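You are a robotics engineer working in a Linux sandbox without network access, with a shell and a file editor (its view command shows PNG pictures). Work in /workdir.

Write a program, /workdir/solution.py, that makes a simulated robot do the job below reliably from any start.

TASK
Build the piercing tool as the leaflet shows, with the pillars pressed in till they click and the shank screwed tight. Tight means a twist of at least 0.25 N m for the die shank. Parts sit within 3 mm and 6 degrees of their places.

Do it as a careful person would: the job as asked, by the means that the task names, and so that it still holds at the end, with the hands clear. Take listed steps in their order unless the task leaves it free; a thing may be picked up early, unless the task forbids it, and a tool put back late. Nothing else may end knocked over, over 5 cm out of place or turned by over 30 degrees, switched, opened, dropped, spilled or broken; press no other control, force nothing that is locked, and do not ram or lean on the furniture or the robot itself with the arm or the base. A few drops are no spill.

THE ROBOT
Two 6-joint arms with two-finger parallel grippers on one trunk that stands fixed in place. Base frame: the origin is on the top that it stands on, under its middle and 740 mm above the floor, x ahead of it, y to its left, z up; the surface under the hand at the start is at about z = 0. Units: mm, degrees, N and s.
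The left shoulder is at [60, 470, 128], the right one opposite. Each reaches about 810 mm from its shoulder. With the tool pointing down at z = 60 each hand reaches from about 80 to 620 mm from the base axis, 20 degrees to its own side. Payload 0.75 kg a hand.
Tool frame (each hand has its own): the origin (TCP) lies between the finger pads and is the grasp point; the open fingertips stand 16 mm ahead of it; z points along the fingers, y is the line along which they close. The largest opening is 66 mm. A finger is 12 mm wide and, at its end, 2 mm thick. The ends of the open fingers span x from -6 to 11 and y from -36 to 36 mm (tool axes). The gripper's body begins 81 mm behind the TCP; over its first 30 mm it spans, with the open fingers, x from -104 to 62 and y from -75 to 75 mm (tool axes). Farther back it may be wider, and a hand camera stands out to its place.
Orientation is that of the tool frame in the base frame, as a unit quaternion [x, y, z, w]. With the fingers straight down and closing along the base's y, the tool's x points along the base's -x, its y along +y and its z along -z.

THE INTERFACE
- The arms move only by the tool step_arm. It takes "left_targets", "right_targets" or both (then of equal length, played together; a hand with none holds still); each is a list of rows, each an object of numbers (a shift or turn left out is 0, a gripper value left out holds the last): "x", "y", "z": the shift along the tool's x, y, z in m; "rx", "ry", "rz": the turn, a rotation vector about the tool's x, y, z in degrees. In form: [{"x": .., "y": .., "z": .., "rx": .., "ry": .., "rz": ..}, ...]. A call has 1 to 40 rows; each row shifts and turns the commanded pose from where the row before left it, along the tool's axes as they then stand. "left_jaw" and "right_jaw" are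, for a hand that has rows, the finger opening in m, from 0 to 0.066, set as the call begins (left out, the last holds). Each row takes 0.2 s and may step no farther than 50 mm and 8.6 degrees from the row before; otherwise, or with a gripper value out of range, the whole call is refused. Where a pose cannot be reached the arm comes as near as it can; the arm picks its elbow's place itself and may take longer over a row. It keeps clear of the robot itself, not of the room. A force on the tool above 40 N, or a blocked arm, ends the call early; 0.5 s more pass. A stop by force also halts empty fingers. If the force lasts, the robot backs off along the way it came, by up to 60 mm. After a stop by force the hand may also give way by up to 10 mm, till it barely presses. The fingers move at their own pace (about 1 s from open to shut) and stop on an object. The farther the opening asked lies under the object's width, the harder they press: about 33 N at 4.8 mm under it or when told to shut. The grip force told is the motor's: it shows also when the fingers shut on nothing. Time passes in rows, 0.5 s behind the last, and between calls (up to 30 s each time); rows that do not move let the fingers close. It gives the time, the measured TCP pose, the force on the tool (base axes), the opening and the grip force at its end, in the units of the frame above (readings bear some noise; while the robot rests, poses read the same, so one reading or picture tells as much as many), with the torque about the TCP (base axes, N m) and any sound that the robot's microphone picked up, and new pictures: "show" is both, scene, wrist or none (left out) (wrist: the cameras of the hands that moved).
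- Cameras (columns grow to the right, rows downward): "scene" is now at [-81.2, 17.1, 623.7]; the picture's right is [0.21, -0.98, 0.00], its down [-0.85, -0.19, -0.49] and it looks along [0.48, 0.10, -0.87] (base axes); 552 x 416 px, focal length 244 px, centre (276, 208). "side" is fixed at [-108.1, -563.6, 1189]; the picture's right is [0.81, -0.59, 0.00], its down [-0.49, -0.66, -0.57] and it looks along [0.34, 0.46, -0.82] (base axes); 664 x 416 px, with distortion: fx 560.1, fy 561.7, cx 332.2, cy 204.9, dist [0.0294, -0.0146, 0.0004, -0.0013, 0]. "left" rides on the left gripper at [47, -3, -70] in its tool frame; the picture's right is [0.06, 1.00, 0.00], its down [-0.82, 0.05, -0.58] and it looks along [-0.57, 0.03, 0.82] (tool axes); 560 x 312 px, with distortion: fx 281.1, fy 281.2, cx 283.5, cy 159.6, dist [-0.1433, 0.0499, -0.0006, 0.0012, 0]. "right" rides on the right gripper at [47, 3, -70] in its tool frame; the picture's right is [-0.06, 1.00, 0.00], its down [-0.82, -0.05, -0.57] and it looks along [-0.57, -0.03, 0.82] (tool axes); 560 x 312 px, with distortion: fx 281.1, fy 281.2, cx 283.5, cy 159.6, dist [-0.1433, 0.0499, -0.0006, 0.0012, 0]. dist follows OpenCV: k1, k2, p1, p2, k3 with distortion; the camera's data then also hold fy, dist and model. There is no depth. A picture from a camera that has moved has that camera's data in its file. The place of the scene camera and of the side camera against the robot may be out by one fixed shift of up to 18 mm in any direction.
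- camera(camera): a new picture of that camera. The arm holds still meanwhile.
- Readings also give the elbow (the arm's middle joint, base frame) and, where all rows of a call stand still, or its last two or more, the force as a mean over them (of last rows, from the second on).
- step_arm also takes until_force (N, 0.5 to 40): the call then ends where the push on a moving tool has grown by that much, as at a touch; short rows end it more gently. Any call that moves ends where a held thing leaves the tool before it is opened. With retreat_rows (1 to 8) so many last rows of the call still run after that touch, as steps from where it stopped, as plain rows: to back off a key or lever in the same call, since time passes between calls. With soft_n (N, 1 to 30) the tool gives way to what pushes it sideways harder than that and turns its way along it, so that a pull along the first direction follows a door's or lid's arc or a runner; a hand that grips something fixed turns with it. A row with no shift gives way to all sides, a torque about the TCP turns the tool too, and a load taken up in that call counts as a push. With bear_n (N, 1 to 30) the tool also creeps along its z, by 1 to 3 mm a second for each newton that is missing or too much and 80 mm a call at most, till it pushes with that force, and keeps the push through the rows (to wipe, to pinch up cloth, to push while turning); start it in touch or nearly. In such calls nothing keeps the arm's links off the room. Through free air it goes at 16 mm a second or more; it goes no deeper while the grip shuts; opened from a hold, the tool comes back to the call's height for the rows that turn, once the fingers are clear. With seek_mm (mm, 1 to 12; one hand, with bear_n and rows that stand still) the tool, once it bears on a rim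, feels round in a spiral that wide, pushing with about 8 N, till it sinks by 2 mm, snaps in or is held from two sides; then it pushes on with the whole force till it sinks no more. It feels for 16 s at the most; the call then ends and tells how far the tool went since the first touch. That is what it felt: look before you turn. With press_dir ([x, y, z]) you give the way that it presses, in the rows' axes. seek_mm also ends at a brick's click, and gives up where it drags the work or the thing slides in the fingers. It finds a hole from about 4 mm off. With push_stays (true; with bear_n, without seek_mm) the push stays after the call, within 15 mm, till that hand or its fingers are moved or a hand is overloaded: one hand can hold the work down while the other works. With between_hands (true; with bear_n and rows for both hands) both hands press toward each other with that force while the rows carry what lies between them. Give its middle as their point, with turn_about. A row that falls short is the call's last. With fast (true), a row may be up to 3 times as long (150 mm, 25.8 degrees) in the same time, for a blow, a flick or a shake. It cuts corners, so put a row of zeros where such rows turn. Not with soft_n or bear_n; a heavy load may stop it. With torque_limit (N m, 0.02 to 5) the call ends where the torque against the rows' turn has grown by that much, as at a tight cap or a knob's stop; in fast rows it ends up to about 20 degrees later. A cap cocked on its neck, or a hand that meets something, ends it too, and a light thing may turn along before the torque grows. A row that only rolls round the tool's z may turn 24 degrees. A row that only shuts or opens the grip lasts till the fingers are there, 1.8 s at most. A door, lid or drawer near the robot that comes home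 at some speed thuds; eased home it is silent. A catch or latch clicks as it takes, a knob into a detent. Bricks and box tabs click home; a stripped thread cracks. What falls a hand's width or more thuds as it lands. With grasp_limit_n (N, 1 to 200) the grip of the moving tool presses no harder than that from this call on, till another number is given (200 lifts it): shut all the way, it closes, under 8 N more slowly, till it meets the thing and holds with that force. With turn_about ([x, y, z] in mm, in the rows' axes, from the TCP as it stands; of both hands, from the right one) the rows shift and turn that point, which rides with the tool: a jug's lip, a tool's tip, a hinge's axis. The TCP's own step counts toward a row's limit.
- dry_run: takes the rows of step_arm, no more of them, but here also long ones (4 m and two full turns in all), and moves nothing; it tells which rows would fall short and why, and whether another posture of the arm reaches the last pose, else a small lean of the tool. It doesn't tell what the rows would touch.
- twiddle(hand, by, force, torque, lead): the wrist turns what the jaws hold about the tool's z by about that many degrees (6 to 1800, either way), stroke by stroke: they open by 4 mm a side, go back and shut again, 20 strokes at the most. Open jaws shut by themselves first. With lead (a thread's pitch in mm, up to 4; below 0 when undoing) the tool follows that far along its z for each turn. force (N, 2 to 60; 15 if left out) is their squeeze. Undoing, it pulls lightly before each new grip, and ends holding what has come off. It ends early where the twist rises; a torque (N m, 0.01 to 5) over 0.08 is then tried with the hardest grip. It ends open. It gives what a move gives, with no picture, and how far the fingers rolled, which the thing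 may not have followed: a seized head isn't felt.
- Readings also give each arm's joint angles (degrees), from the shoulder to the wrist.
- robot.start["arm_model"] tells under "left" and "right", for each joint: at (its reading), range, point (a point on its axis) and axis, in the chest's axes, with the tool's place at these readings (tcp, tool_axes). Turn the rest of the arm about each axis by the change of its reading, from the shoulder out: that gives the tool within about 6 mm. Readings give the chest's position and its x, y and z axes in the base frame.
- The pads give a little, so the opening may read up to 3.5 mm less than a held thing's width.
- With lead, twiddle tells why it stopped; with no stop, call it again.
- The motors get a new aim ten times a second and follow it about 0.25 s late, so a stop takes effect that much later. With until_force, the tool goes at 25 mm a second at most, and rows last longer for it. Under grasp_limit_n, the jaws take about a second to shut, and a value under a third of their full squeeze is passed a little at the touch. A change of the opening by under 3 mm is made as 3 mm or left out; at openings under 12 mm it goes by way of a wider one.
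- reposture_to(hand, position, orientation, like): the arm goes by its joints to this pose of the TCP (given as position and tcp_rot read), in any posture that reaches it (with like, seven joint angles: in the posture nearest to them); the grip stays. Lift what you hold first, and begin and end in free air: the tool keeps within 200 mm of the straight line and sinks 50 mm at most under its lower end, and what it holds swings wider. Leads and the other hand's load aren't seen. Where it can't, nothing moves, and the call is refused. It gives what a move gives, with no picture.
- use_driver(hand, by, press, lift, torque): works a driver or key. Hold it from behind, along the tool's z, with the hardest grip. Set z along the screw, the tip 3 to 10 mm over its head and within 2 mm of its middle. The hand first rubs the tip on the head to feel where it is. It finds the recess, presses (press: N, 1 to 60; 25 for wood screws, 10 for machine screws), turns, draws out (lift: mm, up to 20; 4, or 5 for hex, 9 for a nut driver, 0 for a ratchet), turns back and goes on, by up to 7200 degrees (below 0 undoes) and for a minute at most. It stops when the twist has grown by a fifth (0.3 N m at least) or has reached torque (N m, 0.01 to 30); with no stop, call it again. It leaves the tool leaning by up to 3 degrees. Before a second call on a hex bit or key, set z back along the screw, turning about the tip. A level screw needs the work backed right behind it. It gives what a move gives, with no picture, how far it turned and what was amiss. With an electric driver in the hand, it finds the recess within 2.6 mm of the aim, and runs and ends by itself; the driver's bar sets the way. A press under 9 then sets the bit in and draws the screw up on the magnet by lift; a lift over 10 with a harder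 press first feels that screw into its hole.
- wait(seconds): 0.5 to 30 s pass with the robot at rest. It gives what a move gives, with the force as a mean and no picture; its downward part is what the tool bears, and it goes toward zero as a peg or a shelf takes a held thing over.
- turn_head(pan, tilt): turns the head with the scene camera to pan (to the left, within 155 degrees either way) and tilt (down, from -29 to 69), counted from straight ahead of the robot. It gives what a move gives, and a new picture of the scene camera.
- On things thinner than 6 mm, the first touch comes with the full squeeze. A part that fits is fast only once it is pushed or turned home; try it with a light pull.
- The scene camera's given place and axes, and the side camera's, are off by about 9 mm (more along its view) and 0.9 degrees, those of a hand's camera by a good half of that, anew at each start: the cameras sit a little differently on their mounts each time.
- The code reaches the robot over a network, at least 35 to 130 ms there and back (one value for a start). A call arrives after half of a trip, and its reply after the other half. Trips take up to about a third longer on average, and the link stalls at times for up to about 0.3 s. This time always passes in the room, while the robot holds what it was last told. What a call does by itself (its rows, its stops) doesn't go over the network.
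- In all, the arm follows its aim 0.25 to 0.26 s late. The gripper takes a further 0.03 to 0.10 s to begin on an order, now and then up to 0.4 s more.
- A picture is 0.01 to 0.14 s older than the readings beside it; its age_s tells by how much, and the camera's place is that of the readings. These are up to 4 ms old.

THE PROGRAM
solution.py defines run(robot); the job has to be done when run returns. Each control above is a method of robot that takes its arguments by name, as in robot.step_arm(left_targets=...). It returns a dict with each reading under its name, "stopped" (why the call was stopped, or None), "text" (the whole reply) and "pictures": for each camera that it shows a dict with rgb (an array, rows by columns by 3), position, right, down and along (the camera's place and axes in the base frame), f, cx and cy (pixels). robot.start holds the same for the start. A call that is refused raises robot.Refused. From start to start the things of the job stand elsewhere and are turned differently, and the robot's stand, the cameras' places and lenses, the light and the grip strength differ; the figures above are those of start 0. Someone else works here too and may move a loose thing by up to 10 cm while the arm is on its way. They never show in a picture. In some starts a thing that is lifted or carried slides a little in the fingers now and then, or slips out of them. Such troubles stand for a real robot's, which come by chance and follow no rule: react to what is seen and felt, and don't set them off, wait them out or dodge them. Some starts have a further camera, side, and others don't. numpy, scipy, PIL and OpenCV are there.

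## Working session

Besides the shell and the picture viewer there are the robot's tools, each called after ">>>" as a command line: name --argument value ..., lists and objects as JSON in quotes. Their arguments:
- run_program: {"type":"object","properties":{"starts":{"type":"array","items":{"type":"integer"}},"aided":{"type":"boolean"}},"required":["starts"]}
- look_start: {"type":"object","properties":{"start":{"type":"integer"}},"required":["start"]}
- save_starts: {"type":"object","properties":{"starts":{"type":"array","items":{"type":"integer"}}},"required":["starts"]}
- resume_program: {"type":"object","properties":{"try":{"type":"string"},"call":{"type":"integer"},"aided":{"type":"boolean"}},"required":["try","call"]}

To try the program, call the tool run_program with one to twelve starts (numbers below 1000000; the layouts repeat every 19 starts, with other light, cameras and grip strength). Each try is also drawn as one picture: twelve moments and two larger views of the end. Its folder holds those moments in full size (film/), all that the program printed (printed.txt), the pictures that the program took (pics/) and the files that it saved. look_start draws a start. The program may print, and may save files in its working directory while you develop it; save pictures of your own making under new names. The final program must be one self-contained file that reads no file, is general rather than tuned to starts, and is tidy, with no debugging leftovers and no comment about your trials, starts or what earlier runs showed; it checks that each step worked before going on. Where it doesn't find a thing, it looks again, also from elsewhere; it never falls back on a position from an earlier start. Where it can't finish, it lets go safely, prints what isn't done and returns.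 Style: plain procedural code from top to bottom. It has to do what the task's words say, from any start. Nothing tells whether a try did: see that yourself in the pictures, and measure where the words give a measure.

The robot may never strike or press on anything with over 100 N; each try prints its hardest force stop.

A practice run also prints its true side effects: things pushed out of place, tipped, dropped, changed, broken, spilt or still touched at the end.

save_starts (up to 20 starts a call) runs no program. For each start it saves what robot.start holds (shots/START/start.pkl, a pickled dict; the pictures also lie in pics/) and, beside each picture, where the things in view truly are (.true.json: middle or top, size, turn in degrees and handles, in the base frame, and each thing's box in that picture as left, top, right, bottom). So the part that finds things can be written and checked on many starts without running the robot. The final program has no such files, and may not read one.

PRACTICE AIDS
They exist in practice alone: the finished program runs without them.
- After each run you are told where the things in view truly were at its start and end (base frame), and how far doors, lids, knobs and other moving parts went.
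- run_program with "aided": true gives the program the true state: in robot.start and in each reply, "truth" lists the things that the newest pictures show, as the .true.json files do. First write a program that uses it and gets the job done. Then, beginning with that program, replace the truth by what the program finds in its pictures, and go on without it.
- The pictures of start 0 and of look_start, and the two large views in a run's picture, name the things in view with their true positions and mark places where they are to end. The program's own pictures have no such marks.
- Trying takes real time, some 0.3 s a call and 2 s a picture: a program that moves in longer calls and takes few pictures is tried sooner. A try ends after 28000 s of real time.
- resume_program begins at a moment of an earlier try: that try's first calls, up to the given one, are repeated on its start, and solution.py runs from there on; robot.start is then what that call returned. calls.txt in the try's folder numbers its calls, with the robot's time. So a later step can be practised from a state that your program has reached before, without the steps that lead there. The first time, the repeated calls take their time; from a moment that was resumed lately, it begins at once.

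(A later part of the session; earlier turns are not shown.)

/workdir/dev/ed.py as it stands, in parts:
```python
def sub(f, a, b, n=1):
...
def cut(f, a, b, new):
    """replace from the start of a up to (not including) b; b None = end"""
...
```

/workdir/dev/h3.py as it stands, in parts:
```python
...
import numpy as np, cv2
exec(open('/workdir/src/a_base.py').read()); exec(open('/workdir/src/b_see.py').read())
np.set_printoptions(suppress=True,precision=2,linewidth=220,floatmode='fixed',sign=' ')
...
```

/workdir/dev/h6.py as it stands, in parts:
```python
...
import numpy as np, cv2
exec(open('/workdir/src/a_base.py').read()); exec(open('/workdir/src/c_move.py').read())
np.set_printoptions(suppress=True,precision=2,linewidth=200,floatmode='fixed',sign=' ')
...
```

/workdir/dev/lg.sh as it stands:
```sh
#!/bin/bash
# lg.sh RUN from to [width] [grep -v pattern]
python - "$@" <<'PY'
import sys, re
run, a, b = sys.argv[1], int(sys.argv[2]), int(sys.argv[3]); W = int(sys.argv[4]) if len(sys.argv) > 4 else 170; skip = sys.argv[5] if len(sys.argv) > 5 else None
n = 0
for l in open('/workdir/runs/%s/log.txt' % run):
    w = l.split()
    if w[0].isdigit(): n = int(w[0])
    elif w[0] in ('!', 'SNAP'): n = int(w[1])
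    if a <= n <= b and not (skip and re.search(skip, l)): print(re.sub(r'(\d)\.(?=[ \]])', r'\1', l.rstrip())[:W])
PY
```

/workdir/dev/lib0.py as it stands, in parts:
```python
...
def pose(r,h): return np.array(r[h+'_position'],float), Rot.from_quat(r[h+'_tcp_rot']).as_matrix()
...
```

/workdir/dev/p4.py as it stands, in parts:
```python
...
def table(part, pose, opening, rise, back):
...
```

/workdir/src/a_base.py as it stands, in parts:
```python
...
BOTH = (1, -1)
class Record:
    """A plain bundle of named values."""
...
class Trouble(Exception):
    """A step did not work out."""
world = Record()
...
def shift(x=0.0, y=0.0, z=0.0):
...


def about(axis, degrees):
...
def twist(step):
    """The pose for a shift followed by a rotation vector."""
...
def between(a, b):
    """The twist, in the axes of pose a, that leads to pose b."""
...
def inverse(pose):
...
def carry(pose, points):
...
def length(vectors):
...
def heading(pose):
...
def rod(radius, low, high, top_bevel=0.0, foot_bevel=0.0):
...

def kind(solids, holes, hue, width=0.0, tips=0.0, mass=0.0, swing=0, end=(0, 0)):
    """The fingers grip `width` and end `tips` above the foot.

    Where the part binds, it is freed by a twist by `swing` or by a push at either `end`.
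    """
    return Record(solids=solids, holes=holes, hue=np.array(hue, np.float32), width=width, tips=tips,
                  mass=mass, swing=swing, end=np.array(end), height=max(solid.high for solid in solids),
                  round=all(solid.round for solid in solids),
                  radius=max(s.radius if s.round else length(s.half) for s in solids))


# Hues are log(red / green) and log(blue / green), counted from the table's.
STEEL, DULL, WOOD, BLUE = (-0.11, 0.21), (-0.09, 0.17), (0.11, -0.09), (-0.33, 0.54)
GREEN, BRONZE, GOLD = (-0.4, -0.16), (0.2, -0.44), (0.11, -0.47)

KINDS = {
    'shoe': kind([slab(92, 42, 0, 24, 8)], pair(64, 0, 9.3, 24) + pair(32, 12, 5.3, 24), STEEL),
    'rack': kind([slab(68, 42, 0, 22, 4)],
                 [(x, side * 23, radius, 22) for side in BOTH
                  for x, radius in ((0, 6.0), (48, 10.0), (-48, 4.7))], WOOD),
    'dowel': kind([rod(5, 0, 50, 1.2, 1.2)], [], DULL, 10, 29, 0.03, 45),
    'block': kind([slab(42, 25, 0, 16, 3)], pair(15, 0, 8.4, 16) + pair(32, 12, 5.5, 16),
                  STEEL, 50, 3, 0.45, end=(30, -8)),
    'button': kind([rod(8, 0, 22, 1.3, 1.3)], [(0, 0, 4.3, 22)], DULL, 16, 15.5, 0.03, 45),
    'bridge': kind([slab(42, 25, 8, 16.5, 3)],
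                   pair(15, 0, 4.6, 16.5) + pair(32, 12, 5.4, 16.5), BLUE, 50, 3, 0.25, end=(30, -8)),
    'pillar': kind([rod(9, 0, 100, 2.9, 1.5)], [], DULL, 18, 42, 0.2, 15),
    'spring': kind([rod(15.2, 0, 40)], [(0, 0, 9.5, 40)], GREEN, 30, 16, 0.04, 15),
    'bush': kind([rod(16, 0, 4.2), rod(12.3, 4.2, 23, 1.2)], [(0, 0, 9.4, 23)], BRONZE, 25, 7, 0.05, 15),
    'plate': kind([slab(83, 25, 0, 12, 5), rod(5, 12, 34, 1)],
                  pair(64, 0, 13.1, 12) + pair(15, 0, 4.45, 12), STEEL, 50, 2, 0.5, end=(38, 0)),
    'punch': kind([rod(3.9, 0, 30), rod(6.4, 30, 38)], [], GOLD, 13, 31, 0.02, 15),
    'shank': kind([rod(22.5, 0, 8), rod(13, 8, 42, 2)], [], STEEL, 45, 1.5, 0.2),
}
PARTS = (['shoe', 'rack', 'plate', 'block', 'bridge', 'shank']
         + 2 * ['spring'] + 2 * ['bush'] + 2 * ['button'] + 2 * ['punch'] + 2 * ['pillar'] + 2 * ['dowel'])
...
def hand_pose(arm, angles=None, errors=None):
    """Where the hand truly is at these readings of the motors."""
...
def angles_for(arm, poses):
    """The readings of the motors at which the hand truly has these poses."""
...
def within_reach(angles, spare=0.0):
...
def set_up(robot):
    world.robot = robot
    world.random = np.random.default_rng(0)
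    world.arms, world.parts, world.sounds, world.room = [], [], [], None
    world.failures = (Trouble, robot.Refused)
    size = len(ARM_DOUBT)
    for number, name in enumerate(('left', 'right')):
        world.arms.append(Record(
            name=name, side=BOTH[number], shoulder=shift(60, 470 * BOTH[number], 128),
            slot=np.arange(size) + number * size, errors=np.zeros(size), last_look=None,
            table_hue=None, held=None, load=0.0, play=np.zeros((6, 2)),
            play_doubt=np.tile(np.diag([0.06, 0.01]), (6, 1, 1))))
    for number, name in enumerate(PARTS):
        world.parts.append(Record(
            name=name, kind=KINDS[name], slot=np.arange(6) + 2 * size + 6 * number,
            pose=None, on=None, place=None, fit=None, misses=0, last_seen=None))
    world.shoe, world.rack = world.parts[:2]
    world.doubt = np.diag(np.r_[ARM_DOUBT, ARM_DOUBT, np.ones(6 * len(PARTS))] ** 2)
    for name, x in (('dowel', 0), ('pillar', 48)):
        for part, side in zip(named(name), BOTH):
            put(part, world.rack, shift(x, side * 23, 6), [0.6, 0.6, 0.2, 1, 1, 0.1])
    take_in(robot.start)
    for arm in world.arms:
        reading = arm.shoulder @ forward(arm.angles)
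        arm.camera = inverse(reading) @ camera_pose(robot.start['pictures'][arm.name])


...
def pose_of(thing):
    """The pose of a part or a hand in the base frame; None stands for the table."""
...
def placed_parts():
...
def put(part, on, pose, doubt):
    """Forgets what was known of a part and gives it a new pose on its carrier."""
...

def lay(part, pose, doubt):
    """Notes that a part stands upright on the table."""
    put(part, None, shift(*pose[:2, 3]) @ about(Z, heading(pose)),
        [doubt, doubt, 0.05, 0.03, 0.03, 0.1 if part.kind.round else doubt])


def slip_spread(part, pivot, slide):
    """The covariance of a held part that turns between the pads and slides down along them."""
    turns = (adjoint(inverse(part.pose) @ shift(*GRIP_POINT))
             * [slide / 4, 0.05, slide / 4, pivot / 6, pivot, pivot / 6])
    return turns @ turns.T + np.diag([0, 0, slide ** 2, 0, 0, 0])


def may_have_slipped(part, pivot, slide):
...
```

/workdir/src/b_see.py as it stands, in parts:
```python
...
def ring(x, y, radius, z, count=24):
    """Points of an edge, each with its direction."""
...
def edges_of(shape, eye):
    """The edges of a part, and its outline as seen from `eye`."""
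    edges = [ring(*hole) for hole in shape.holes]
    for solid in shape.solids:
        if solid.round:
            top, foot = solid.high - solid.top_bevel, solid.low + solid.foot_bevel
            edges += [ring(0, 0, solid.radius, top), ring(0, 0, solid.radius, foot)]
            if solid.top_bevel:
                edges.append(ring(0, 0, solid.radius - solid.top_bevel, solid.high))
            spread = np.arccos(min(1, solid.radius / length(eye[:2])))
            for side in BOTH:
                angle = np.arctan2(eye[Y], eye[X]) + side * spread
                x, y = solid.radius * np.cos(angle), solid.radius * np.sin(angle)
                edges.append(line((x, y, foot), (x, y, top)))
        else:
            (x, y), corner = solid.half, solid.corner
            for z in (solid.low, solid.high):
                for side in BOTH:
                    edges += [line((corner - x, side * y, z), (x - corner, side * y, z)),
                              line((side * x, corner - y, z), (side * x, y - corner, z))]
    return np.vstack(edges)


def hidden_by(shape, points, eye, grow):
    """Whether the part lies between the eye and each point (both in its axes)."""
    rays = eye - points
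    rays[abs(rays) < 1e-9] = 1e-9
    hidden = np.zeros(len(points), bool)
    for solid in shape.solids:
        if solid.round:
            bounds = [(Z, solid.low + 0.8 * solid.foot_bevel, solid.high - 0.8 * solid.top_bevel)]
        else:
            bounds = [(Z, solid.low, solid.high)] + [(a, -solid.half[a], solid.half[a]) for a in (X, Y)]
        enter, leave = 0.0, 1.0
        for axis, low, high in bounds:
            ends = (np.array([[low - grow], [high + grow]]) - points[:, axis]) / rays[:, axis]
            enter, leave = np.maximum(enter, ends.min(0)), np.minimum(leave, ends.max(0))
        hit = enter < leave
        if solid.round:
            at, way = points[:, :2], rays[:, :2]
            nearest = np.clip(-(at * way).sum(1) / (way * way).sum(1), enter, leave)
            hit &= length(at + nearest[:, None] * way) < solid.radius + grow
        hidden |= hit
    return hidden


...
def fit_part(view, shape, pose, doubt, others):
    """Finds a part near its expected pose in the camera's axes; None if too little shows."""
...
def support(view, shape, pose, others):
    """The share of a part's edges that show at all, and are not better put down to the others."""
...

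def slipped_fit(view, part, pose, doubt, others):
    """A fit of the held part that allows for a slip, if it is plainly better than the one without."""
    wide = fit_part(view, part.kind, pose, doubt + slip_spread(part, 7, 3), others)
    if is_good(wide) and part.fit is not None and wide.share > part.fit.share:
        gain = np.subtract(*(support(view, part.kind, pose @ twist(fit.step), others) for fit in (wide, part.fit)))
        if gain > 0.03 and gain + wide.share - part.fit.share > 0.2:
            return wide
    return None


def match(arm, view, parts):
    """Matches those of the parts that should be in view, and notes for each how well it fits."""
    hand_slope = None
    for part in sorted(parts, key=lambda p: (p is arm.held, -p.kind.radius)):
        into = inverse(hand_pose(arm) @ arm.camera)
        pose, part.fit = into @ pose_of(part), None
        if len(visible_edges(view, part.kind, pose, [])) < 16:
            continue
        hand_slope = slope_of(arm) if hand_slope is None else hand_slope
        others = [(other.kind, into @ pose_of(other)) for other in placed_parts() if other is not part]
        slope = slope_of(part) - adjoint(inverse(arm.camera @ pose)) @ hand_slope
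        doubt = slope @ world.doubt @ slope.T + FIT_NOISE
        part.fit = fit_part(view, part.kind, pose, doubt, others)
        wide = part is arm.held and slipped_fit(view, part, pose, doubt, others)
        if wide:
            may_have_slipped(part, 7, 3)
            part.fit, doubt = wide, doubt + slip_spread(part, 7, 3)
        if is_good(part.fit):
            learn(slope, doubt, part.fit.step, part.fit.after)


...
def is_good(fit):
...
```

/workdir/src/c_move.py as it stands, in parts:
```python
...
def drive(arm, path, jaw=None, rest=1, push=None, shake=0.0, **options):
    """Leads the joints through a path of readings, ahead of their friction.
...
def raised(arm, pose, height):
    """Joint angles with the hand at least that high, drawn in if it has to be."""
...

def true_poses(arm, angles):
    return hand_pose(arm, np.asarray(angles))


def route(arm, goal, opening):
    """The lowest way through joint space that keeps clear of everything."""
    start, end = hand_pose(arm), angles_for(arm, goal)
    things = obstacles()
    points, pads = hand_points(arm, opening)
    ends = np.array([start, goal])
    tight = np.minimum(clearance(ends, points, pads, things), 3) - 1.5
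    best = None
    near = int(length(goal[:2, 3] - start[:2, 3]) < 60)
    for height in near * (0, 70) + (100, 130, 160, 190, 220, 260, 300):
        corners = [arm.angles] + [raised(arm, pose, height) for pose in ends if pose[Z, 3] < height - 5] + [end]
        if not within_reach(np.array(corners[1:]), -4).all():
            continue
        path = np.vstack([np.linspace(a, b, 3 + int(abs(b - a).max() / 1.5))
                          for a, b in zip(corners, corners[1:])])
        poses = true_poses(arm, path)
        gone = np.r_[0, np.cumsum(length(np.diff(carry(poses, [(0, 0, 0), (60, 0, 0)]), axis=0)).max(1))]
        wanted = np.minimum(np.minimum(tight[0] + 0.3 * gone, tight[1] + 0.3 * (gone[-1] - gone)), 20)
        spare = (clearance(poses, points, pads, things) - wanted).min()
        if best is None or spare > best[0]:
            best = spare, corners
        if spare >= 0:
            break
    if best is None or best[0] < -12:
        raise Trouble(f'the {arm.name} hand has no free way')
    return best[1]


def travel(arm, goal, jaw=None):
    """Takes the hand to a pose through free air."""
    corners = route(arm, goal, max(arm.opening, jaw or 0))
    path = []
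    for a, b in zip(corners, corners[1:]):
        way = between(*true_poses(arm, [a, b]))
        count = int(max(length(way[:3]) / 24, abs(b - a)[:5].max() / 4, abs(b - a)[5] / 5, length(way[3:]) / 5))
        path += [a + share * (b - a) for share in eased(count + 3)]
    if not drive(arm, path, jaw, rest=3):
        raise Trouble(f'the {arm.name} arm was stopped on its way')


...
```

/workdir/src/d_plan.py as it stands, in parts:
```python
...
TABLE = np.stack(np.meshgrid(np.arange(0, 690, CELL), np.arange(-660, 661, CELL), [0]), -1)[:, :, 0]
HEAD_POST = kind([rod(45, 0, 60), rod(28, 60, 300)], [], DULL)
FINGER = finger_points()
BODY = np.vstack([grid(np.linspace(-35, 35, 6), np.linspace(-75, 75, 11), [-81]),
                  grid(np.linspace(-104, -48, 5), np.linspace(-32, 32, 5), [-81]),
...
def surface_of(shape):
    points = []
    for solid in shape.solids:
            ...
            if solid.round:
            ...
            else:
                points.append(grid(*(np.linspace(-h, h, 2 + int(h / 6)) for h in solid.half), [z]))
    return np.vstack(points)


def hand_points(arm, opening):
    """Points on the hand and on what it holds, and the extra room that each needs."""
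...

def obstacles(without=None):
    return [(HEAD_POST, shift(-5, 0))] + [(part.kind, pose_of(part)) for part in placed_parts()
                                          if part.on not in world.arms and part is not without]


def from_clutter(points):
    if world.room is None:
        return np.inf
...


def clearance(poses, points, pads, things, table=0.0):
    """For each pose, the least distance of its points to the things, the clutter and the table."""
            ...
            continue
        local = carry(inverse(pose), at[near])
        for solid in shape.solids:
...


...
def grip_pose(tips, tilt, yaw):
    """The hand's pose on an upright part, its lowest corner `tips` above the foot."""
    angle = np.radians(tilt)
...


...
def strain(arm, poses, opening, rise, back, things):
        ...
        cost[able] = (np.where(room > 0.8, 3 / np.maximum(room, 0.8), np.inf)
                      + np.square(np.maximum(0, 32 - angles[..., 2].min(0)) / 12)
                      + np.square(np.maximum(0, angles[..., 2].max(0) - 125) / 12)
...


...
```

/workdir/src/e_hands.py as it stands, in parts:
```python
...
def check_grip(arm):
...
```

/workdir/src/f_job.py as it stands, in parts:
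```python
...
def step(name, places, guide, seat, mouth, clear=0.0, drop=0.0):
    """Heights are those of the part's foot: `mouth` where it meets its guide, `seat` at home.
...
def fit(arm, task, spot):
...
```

```bash
cd /workdir; cat > /tmp/e1.py <<'EOF'
exec(open('/workdir/dev/ed.py').read())
# ---------- a_base
cut('a_base.py', 'def kind(', '# Hues are', '''def kind(solids, holes, hue, width=0.0, tips=0.0, mass=0.0, swing=0, end=(0, 0)):
    """The fingers grip `width` and end `tips` above the foot.

    Where the part binds, it is freed by a twist by `swing` or by a push at either `end`.
    From above it shows as a patch of size `patch` (a radius or two half sides) round `middle`.
    """
    shape = Record(solids=solids, holes=holes, hue=np.array(hue, np.float32), width=width, tips=tips,
                   mass=mass, swing=swing, end=np.array(end), frame=np.eye(4), lying=False,
                   round=solids[0].round, height=max(solid.high for solid in solids),
                   radius=max(s.radius if s.round else length(s.half) for s in solids))
    shape.patch = np.array([0.8 * shape.radius]) if shape.round else solids[0].half
    shape.middle = np.array([0, 0, 0.6 * shape.height if shape.round else solids[0].high])
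    return shape


def on_its_side(shape, neck, width, slant=0.0):
    """A round part as it lies: its head toward x, and its `neck`, where it is gripped, over the origin."""
    frame = about(Y, 90 + slant) @ shift(z=-neck)
    rims = carry(frame, [(side * solid.radius, 0, z) for solid in shape.solids for side in BOTH
                         for z in (solid.low + solid.foot_bevel, solid.high - solid.top_bevel)])
    axis = -rims[:, Z].min()
    return Record(**{**vars(shape), **dict(
        frame=shift(z=axis) @ frame, lying=True, round=False, width=width, tips=max(1.5, axis - 6),
        height=axis + rims[:, Z].max(), radius=length(rims).max(),
        patch=np.array([shape.height, width]) / 2, middle=np.array([shape.height / 2 - neck, 0, axis]))})


def bore(radius, height):
    return [(0, 0, radius, height), (0, 0, radius, 0)]


''')
sub('a_base.py', "[(0, 0, 4.3, 22)]", "bore(4.3, 22)")
sub('a_base.py', "[(0, 0, 9.5, 40)]", "bore(9.5, 40)")
sub('a_base.py', "[(0, 0, 9.4, 23)]", "bore(9.4, 23)")
sub('a_base.py', "PARTS = ([", '''FALLEN = {name: on_its_side(KINDS[name], *sizes) for name, sizes in {
    'dowel': (32, 10), 'button': (14, 16), 'pillar': (54, 18), 'spring': (24, 30),
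    'bush': (15, 25, 11.5), 'punch': (34, 13, -4.8), 'shank': (26, 26, 16.5)}.items()}
PARTS = ([''')
sub('a_base.py', "table_hue=None, held=None, load=0.0,", "table_hue=None, held=None, width=0.0, load=0.0,")
cut('a_base.py', 'def lay(', 'def slip_spread', '''def lay(part, pose, doubt):
    """Notes that a part rests on the table."""
    turn = 0.1 if part.kind.round else 3 * doubt if part.kind.lying else doubt
    put(part, None, shift(*pose[:2, 3]) @ about(Z, heading(pose)), [doubt, doubt, 0.05, 0.03, 0.03, turn])


''')
# ---------- b_see
sub('b_see.py', '''    edges = [ring(*hole) for hole in shape.holes]
''', '''    eye = carry(inverse(shape.frame), [eye])[0]
    edges = [ring(*hole) for hole in shape.holes]
''')
sub('b_see.py', '''    return np.vstack(edges)


def hidden_by''', '''    edges = np.vstack(edges)
    return np.c_[carry(shape.frame, edges[:, :3]), edges[:, 3:] @ shape.frame[:3, :3].T]


def hidden_by''')
sub('b_see.py', '''    rays = eye - points
''', '''    rays = (eye - points) @ shape.frame[:3, :3]
    points = (points - shape.frame[:3, 3]) @ shape.frame[:3, :3]
''')
cut('b_see.py', 'def slipped_fit', 'def match', '''def slipped_fit(view, part, pose, doubt, others):
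    """A fit of the held part that allows for a slip, if it is plainly better than the one without."""
    for slide in (3, 0.3):
        wide = fit_part(view, part.kind, pose, doubt + slip_spread(part, 7, slide), others)
        if wide is None or wide.step[Z] < 1:
            break
    if is_good(wide) and part.fit is not None and wide.share > part.fit.share:
        gain = np.subtract(*(support(view, part.kind, pose @ twist(fit.step), others) for fit in (wide, part.fit)))
        if gain > 0.03 and gain + wide.share - part.fit.share > 0.2:
            wide.slide = slide
            return wide
    return None


''')
sub('b_see.py', '''            may_have_slipped(part, 7, 3)
            part.fit, doubt = wide, doubt + slip_spread(part, 7, 3)''', '''            may_have_slipped(part, 7, wide.slide)
            part.fit, doubt = wide, doubt + slip_spread(part, 7, wide.slide)''')
# ---------- c_move
cut('c_move.py', 'def route(', 'def travel', '''def route(arm, goal, opening):
    """The lowest way through joint space that keeps clear of everything, if need be by a detour."""
    start, end = hand_pose(arm), angles_for(arm, goal)
    things = obstacles()
    points, pads = hand_points(arm, opening)
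    ends = np.array([start, goal])
    tight = np.minimum(clearance(ends, points, pads, things), 3) - 1.5
    best = None
    near = int(length(goal[:2, 3] - start[:2, 3]) < 60)
    ways = [(height, None) for height in near * (0, 70) + (100, 130, 160, 190, 220, 260, 300)]
    ways += [(height, share) for height in (130, 190, 260) for share in (0.5, 0.1, 0.9)]
    for height, share in ways:
        tops = [raised(arm, pose, height) for pose in ends]
        corners = [arm.angles] + tops[:1] * int(start[Z, 3] < height - 5)
        if share is not None:
            corners.append(raised(arm, shift(x=90) @ hand_pose(arm, tops[0] + share * (tops[1] - tops[0])), height))
        corners += tops[1:] * int(goal[Z, 3] < height - 5) + [end]
        if not within_reach(np.array(corners[1:]), -4).all():
            continue
        path = np.vstack([np.linspace(a, b, 3 + int(abs(b - a).max() / 1.5))
                          for a, b in zip(corners, corners[1:])])
        poses = hand_pose(arm, path)
        gone = np.r_[0, np.cumsum(length(np.diff(carry(poses, [(0, 0, 0), (60, 0, 0)]), axis=0)).max(1))]
        wanted = np.minimum(np.minimum(tight[0] + 0.3 * gone, tight[1] + 0.3 * (gone[-1] - gone)), 20)
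        spare = (clearance(poses, points, pads, things) - wanted).min() - 3 * (share is not None)
        if best is None or spare > best[0]:
            best = spare, corners
        if spare >= 0:
            break
    if best is None or best[0] < -12:
        raise Trouble(f'the {arm.name} hand has no free way')
    return best[1]


''')
cut('c_move.py', 'def true_poses', 'def route', '')
sub('c_move.py', "between(*true_poses(arm, [a, b]))", "between(hand_pose(arm, a), hand_pose(arm, b))")
sub('c_move.py', '''    if not drive(arm, path, jaw, rest=3):
        raise Trouble''', '''    arrived = drive(arm, path, jaw, rest=3)
    if arm.held is not None:
        check_grip(arm)
    if not arrived:
        raise Trouble''')
# ---------- d_plan
sub('d_plan.py', "HEAD_POST = kind([rod(45, 0, 60), rod(28, 60, 300)], [], DULL)\n", "HEAD_POST = kind([rod(45, 0, 60), rod(28, 60, 300)], [], DULL)\nARM_FOOT = kind([rod(70, 0, 180)], [], DULL)\n")
sub('d_plan.py', '''for h in solid.half), [z]))
    return np.vstack(points)''', '''for h in solid.half), [z]))
    return carry(shape.frame, np.vstack(points))''')
cut('d_plan.py', 'def obstacles', 'def from_clutter', '''def obstacles(without=None):
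    robot = [(HEAD_POST, shift(-5, 0))] + [(ARM_FOOT, shift(*arm.shoulder[:2, 3])) for arm in world.arms]
    return robot + [(part.kind, pose_of(part)) for part in placed_parts()
                    if part.on not in world.arms and part is not without]


''')
sub('d_plan.py', "local = carry(inverse(pose), at[near])", "local = carry(inverse(pose @ shape.frame), at[near])")
sub('d_plan.py', "np.maximum(0, 32 - angles[..., 2].min(0)) / 12)", "np.maximum(0, 34 - angles[..., 2].min(0)) / 7)")
sub('d_plan.py', '''    """The hand's pose on an upright part, its lowest corner `tips` above the foot."""''', '''    """The hand's pose on a part, its lowest corner `tips` above the foot."""''')
EOF
python /tmp/e1.py; cat dev/replay.py dev/s3.py dev/p4.py; dev/lg.sh 023_start113 566 575 200 LOOK; dev/lg.sh 023_start111 858 868 200 LOOK
```

```text
"""replay.py RUN : replays a run with its own program and dumps every look with a held part to dev/held/RUN.pkl"""
import sys, os, glob, json, pickle, numpy as np, cv2, tempfile
run = sys.argv[1]; D = '/workdir/runs/' + run
L = pickle.load(open(D + '/log.pkl', 'rb'))
files = sorted(glob.glob(D + '/pics/*.png'), key=lambda f: (int(os.path.basename(f).split('_')[0]), f))
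def picture(f):
    j = json.load(open(f[:-4] + '.json')); j['rgb'] = cv2.imread(f)[:, :, ::-1].copy(); j['file'] = f; return j
first = [f for f in files if os.path.basename(f).startswith('000_')]; rest = [f for f in files if f not in first]
start = pickle.load(open(D + '/start.pkl', 'rb')) if os.path.exists(D + '/start.pkl') else pickle.load(open('/workdir/shots/%d/start.pkl' % int(sys.argv[1].split('start')[1]), 'rb'))
class End(BaseException): pass
class Fake:
    Refused = KeyError
    def __init__(s): s.start = start; s.n = 0
    def __getattr__(s, name):
        def call(**kw):
            if s.n >= len(L): raise End()
            e = L[s.n]; s.n += 1; assert e['call'] == name and e['kw'].get('show') == kw.get('show'), (s.n, name, e['call'])
            r = dict(e['r']); r['pictures'] = {}
            if kw.get('show'):
                f = rest.pop(0); r['pictures'][os.path.basename(f)[:-4].split('_')[1]] = picture(f)
            return r
        return call
os.chdir(tempfile.mkdtemp())
exec(open(D + '/solution.py').read())
if 'truth' not in start:
    T = {}
    for f in sorted(glob.glob('/workdir/shots/%s/pics/*.true.json' % sys.argv[1].split('start')[1])):
        for t in json.load(open(f))['things']: T[(t['name'], tuple(t['centre']))] = t
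    start['truth'] = pickle.load(open(D + '/start_truth.pkl', 'rb')) if os.path.exists(D + '/start_truth.pkl') else list(T.values())
OUT = []
def study(arm, view):
    if arm.held:
        part = arm.held; into = inverse(hand_pose(arm) @ arm.camera); sl = np.ix_(part.slot, part.slot)
        rec = dict(n=DBG.n, file=world.reply['pictures'][arm.name]['file'], camera=arm.camera, opening=arm.opening, name=part.name, pose=part.pose.copy(), doubt=world.doubt[sl].copy(), hand=hand_pose(arm))
    _study(arm, view)
    if arm.held:
        into = inverse(hand_pose(arm) @ arm.camera)
        rec.update(after=part.pose.copy(), hand=hand_pose(arm), others=[(p.name, into @ pose_of(p)) for p in placed_parts() if p is not part], truth=true_on_shoe(part))
        OUT.append(rec)
snapshot = lambda tag='': None
dump = lambda: None
try: globals()['run'](Fake())
except (End, AssertionError, Trouble) as e: print('ended', repr(e))
os.makedirs('/workdir/dev/held', exist_ok=True)
pickle.dump(OUT, open('/workdir/dev/held/%s.pkl' % os.path.basename(D), 'wb')); print(D, len(OUT), DBG.n, len(L))
exec(open('/workdir/dev/s2.py').read().split("if __name__")[0]); exec(open('/workdir/src/d_find.py').read())
_try = try_place
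def try_place(part, first, pose, shots):
    s = _try(part, first, pose, shots); N.append((err(part) < 22, heading(pose), s)); return s
for d in sys.argv[1:]:
    st, out = load_survey('/workdir/runs/021_start' + d); TP = truth_poses(st['truth']); t0 = time.time(); shots = []
    for name, q, w, pic, _ in out:
        arm = world.arms[name == 'right']; arm.angles, arm.opening = q, w
        shots.append(Record(arm=arm, angles=q, view=hand_view(arm, pic)))
    for arm in world.arms: arm.table_hue = table_hue([s for s in shots if s.arm is arm])
    def err(part): return min(length(T[:2, 3] - part.pose[:2, 3]) for n, T in TP if n == part.name)
    line_ = []
    for part in missing_parts():
        N = []; find(part, shots)
        g = [n for n in N if n[0]]; b = [n for n in N if not n[0]]
        line_.append('%s %s %.2f/%.2f' % (part.name[:4], 'MISS' if part.pose is None else ('%.0f' % err(part) if err(part) < 22 else 'WRONG'), max([n[2] for n in g] + [0]), max([n[2] for n in b] + [0])))
        if part is world.rack and part.pose is not None:
            line_.append('RACK yaw %.0f %s' % ((heading(part.pose) - heading([T for n, T in TP if n == 'rack'][0]) + 180) % 360 - 180, np.array([n[2] for n in g])))
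    t1 = time.time(); map_clutter(shots)
    H = (world.room == 0).sum(0); im = cv2.applyColorMap((H * 15).astype(np.uint8), cv2.COLORMAP_TURBO); im[H == 0] = 255
    for n, T in TP: cv2.circle(im, (int(T[0, 3] / 3), int((T[1, 3] + 660) / 3)), 2, (0, 0, 0), -1)
    cv2.imwrite('/tmp/map%s.png' % d, im.transpose(1, 0, 2)[::-1, ::-1]); pickle.dump((world.room, [(p.name, p.pose, p.on is not None) for p in world.parts], [a.errors for a in world.arms]), open('/tmp/room%s.pkl' % d, 'wb'))
    line_ = [l for l in line_ if 'MISS' in l or 'WRONG' in l or 'RACK' in l] + ['map %.0fs' % (time.time() - t1)]
    print(d, '%.0fs' % (time.time() - t0), ' '.join(line_), flush=True)
import sys, json, glob, pickle, time
exec(''.join(open('/workdir/src/%s.py' % f).read() for f in 'a_base b_see c_move d_plan d_find e_hands f_job z_dbg'.split()))
def setup(s, upto):
    st = pickle.load(open('/workdir/runs/021_start%s/start.pkl' % s, 'rb'))
    set_up(Record(start=st, Refused=KeyError)); world.room, P, E = pickle.load(open('/tmp/room%s.pkl' % s, 'rb'))
    for arm, e in zip(world.arms, E): arm.errors = e
    for p, (n, T, on) in zip(world.parts, P): p.pose = T if T is not None else shift(150, 0)
    for task in STEPS:
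        if task.name == upto: return task
        for p, pl in zip(named(task.name), task.places): p.place = pl; put(p, world.shoe, shift(*pl, task.seat), np.ones(6))
def table(part, pose, opening, rise, back):
    things = obstacles(part); pts, pads = hand_points(None, opening)
    for arm in world.arms:
        for tilt in TILTS + (40,):
            poses = pose @ grip_pose(part.kind.tips, tilt, yaws_of(part.kind))
            stages = np.array([shift(z=rise * share) @ poses for share in (0, 0.3, 0.65, 1)] + [poses @ shift(z=-back * share) for share in (0.3, 1)])
            able = within_reach(angles_for(arm, stages), 3).all(0); room = clearance(stages, pts, pads, things).min(0)
            print(arm.name[0], '%2d' % tilt, ' '.join('%3.0f' % r if a else '  .' for a, r in zip(able, room)))
if __name__ == '__main__':
    task = setup(sys.argv[1], 'punch'); print(pose_of(world.shoe)[:3, 3], heading(pose_of(world.shoe)))
    for pl in task.places: print(pl); table(named('punch')[0], pose_of(home_for(task, pl)) @ shift(z=52.2), 19, 40, 25)
    task = setup('100', 'bridge'); b = named('bridge')[0]; print(b.pose[:3, 3], heading(b.pose)); table(b, b.pose, 64, 15, 25)
FIND button 2 24 [117 274]
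==== button left 0 2.8 t 1194.3
567 r n34 [318 -428 260] miss [-1.2 1.8 0.3] F [-0 0 -1] w 65.8
568 l n23 [117 271 81] miss [-0.8 -0.3 -1.9] F [0 0 1] w 55.9
TROUBLE the button does not show where it was
571 l n7 [118 270 121] miss [0.4 0.7 0.2] F [-0 -0 -2] w 63.9
SNAP 571 button
DOUBT button
! 572 step_arm {'left hand out of reach, approached as far as the arm can': "row 21 (row 21: the arm would meet the robot's body; short by 5.0 mm and 0.0 degrees)"}
573 l n22 [46 313 83] miss [-0.2 -0.6 8.1] F [-1 1 -2] w 63.9
TROUBLE the left arm was stopped on its way
575 l n7 [40 315 123] miss [0.3 -1.4 0.8] F [-0 0 -2] w 63.9
SNAP 575 button
DOUBT button
858 r n3 miss [-1.6 0.5 -4.5] F [-4 0 -1] w 11.3 foot [13.3 1.4 81.2] err [27.6 1.7 0.2] z 81 tilt 0/0.8
859 r n3 miss [0.2 0.2 0.4] F [-7 0 -1] w 11.3 foot [15.6 0.3 86.1] err [31.8 -0.1 0.1] z 86 tilt 0/0.5
860 r n4 miss [0.9 -0 1.6] F [8 0 2] w 11.3 push 0.0 foot [16 0.1 82.3] err [32.4 -1.3 0.3] z 82 tilt 1/0.6
861 r n2 miss [0.6 -0.3 2.1] F [4 -0 0] w 11.3 push 1.0 foot [15.6 -0.3 82] err [31.9 -1.7 1] z 81 tilt 1/0.3
863 r n2 miss [1.5 3.1 8.9] F [-3 0 -2] w 11.3 push -1.0 foot [18.3 2.3 93.6] err [37 4.4 0.6] z 93 tilt 2/0.7
864 r n5 miss [0.9 1.1 1.4] F [-3 0 1] w 11.3 foot [16.4 0.8 91.1] err [33.4 1.5 1.1] z 90 tilt 1/0.1
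TROUBLE the right hand cannot reach
868 r n5 [325 76 158] miss [0.9 -1 1.4] F [-6 -1 -1] w 30.2
SNAP 868 punch
DOUBT punch
```

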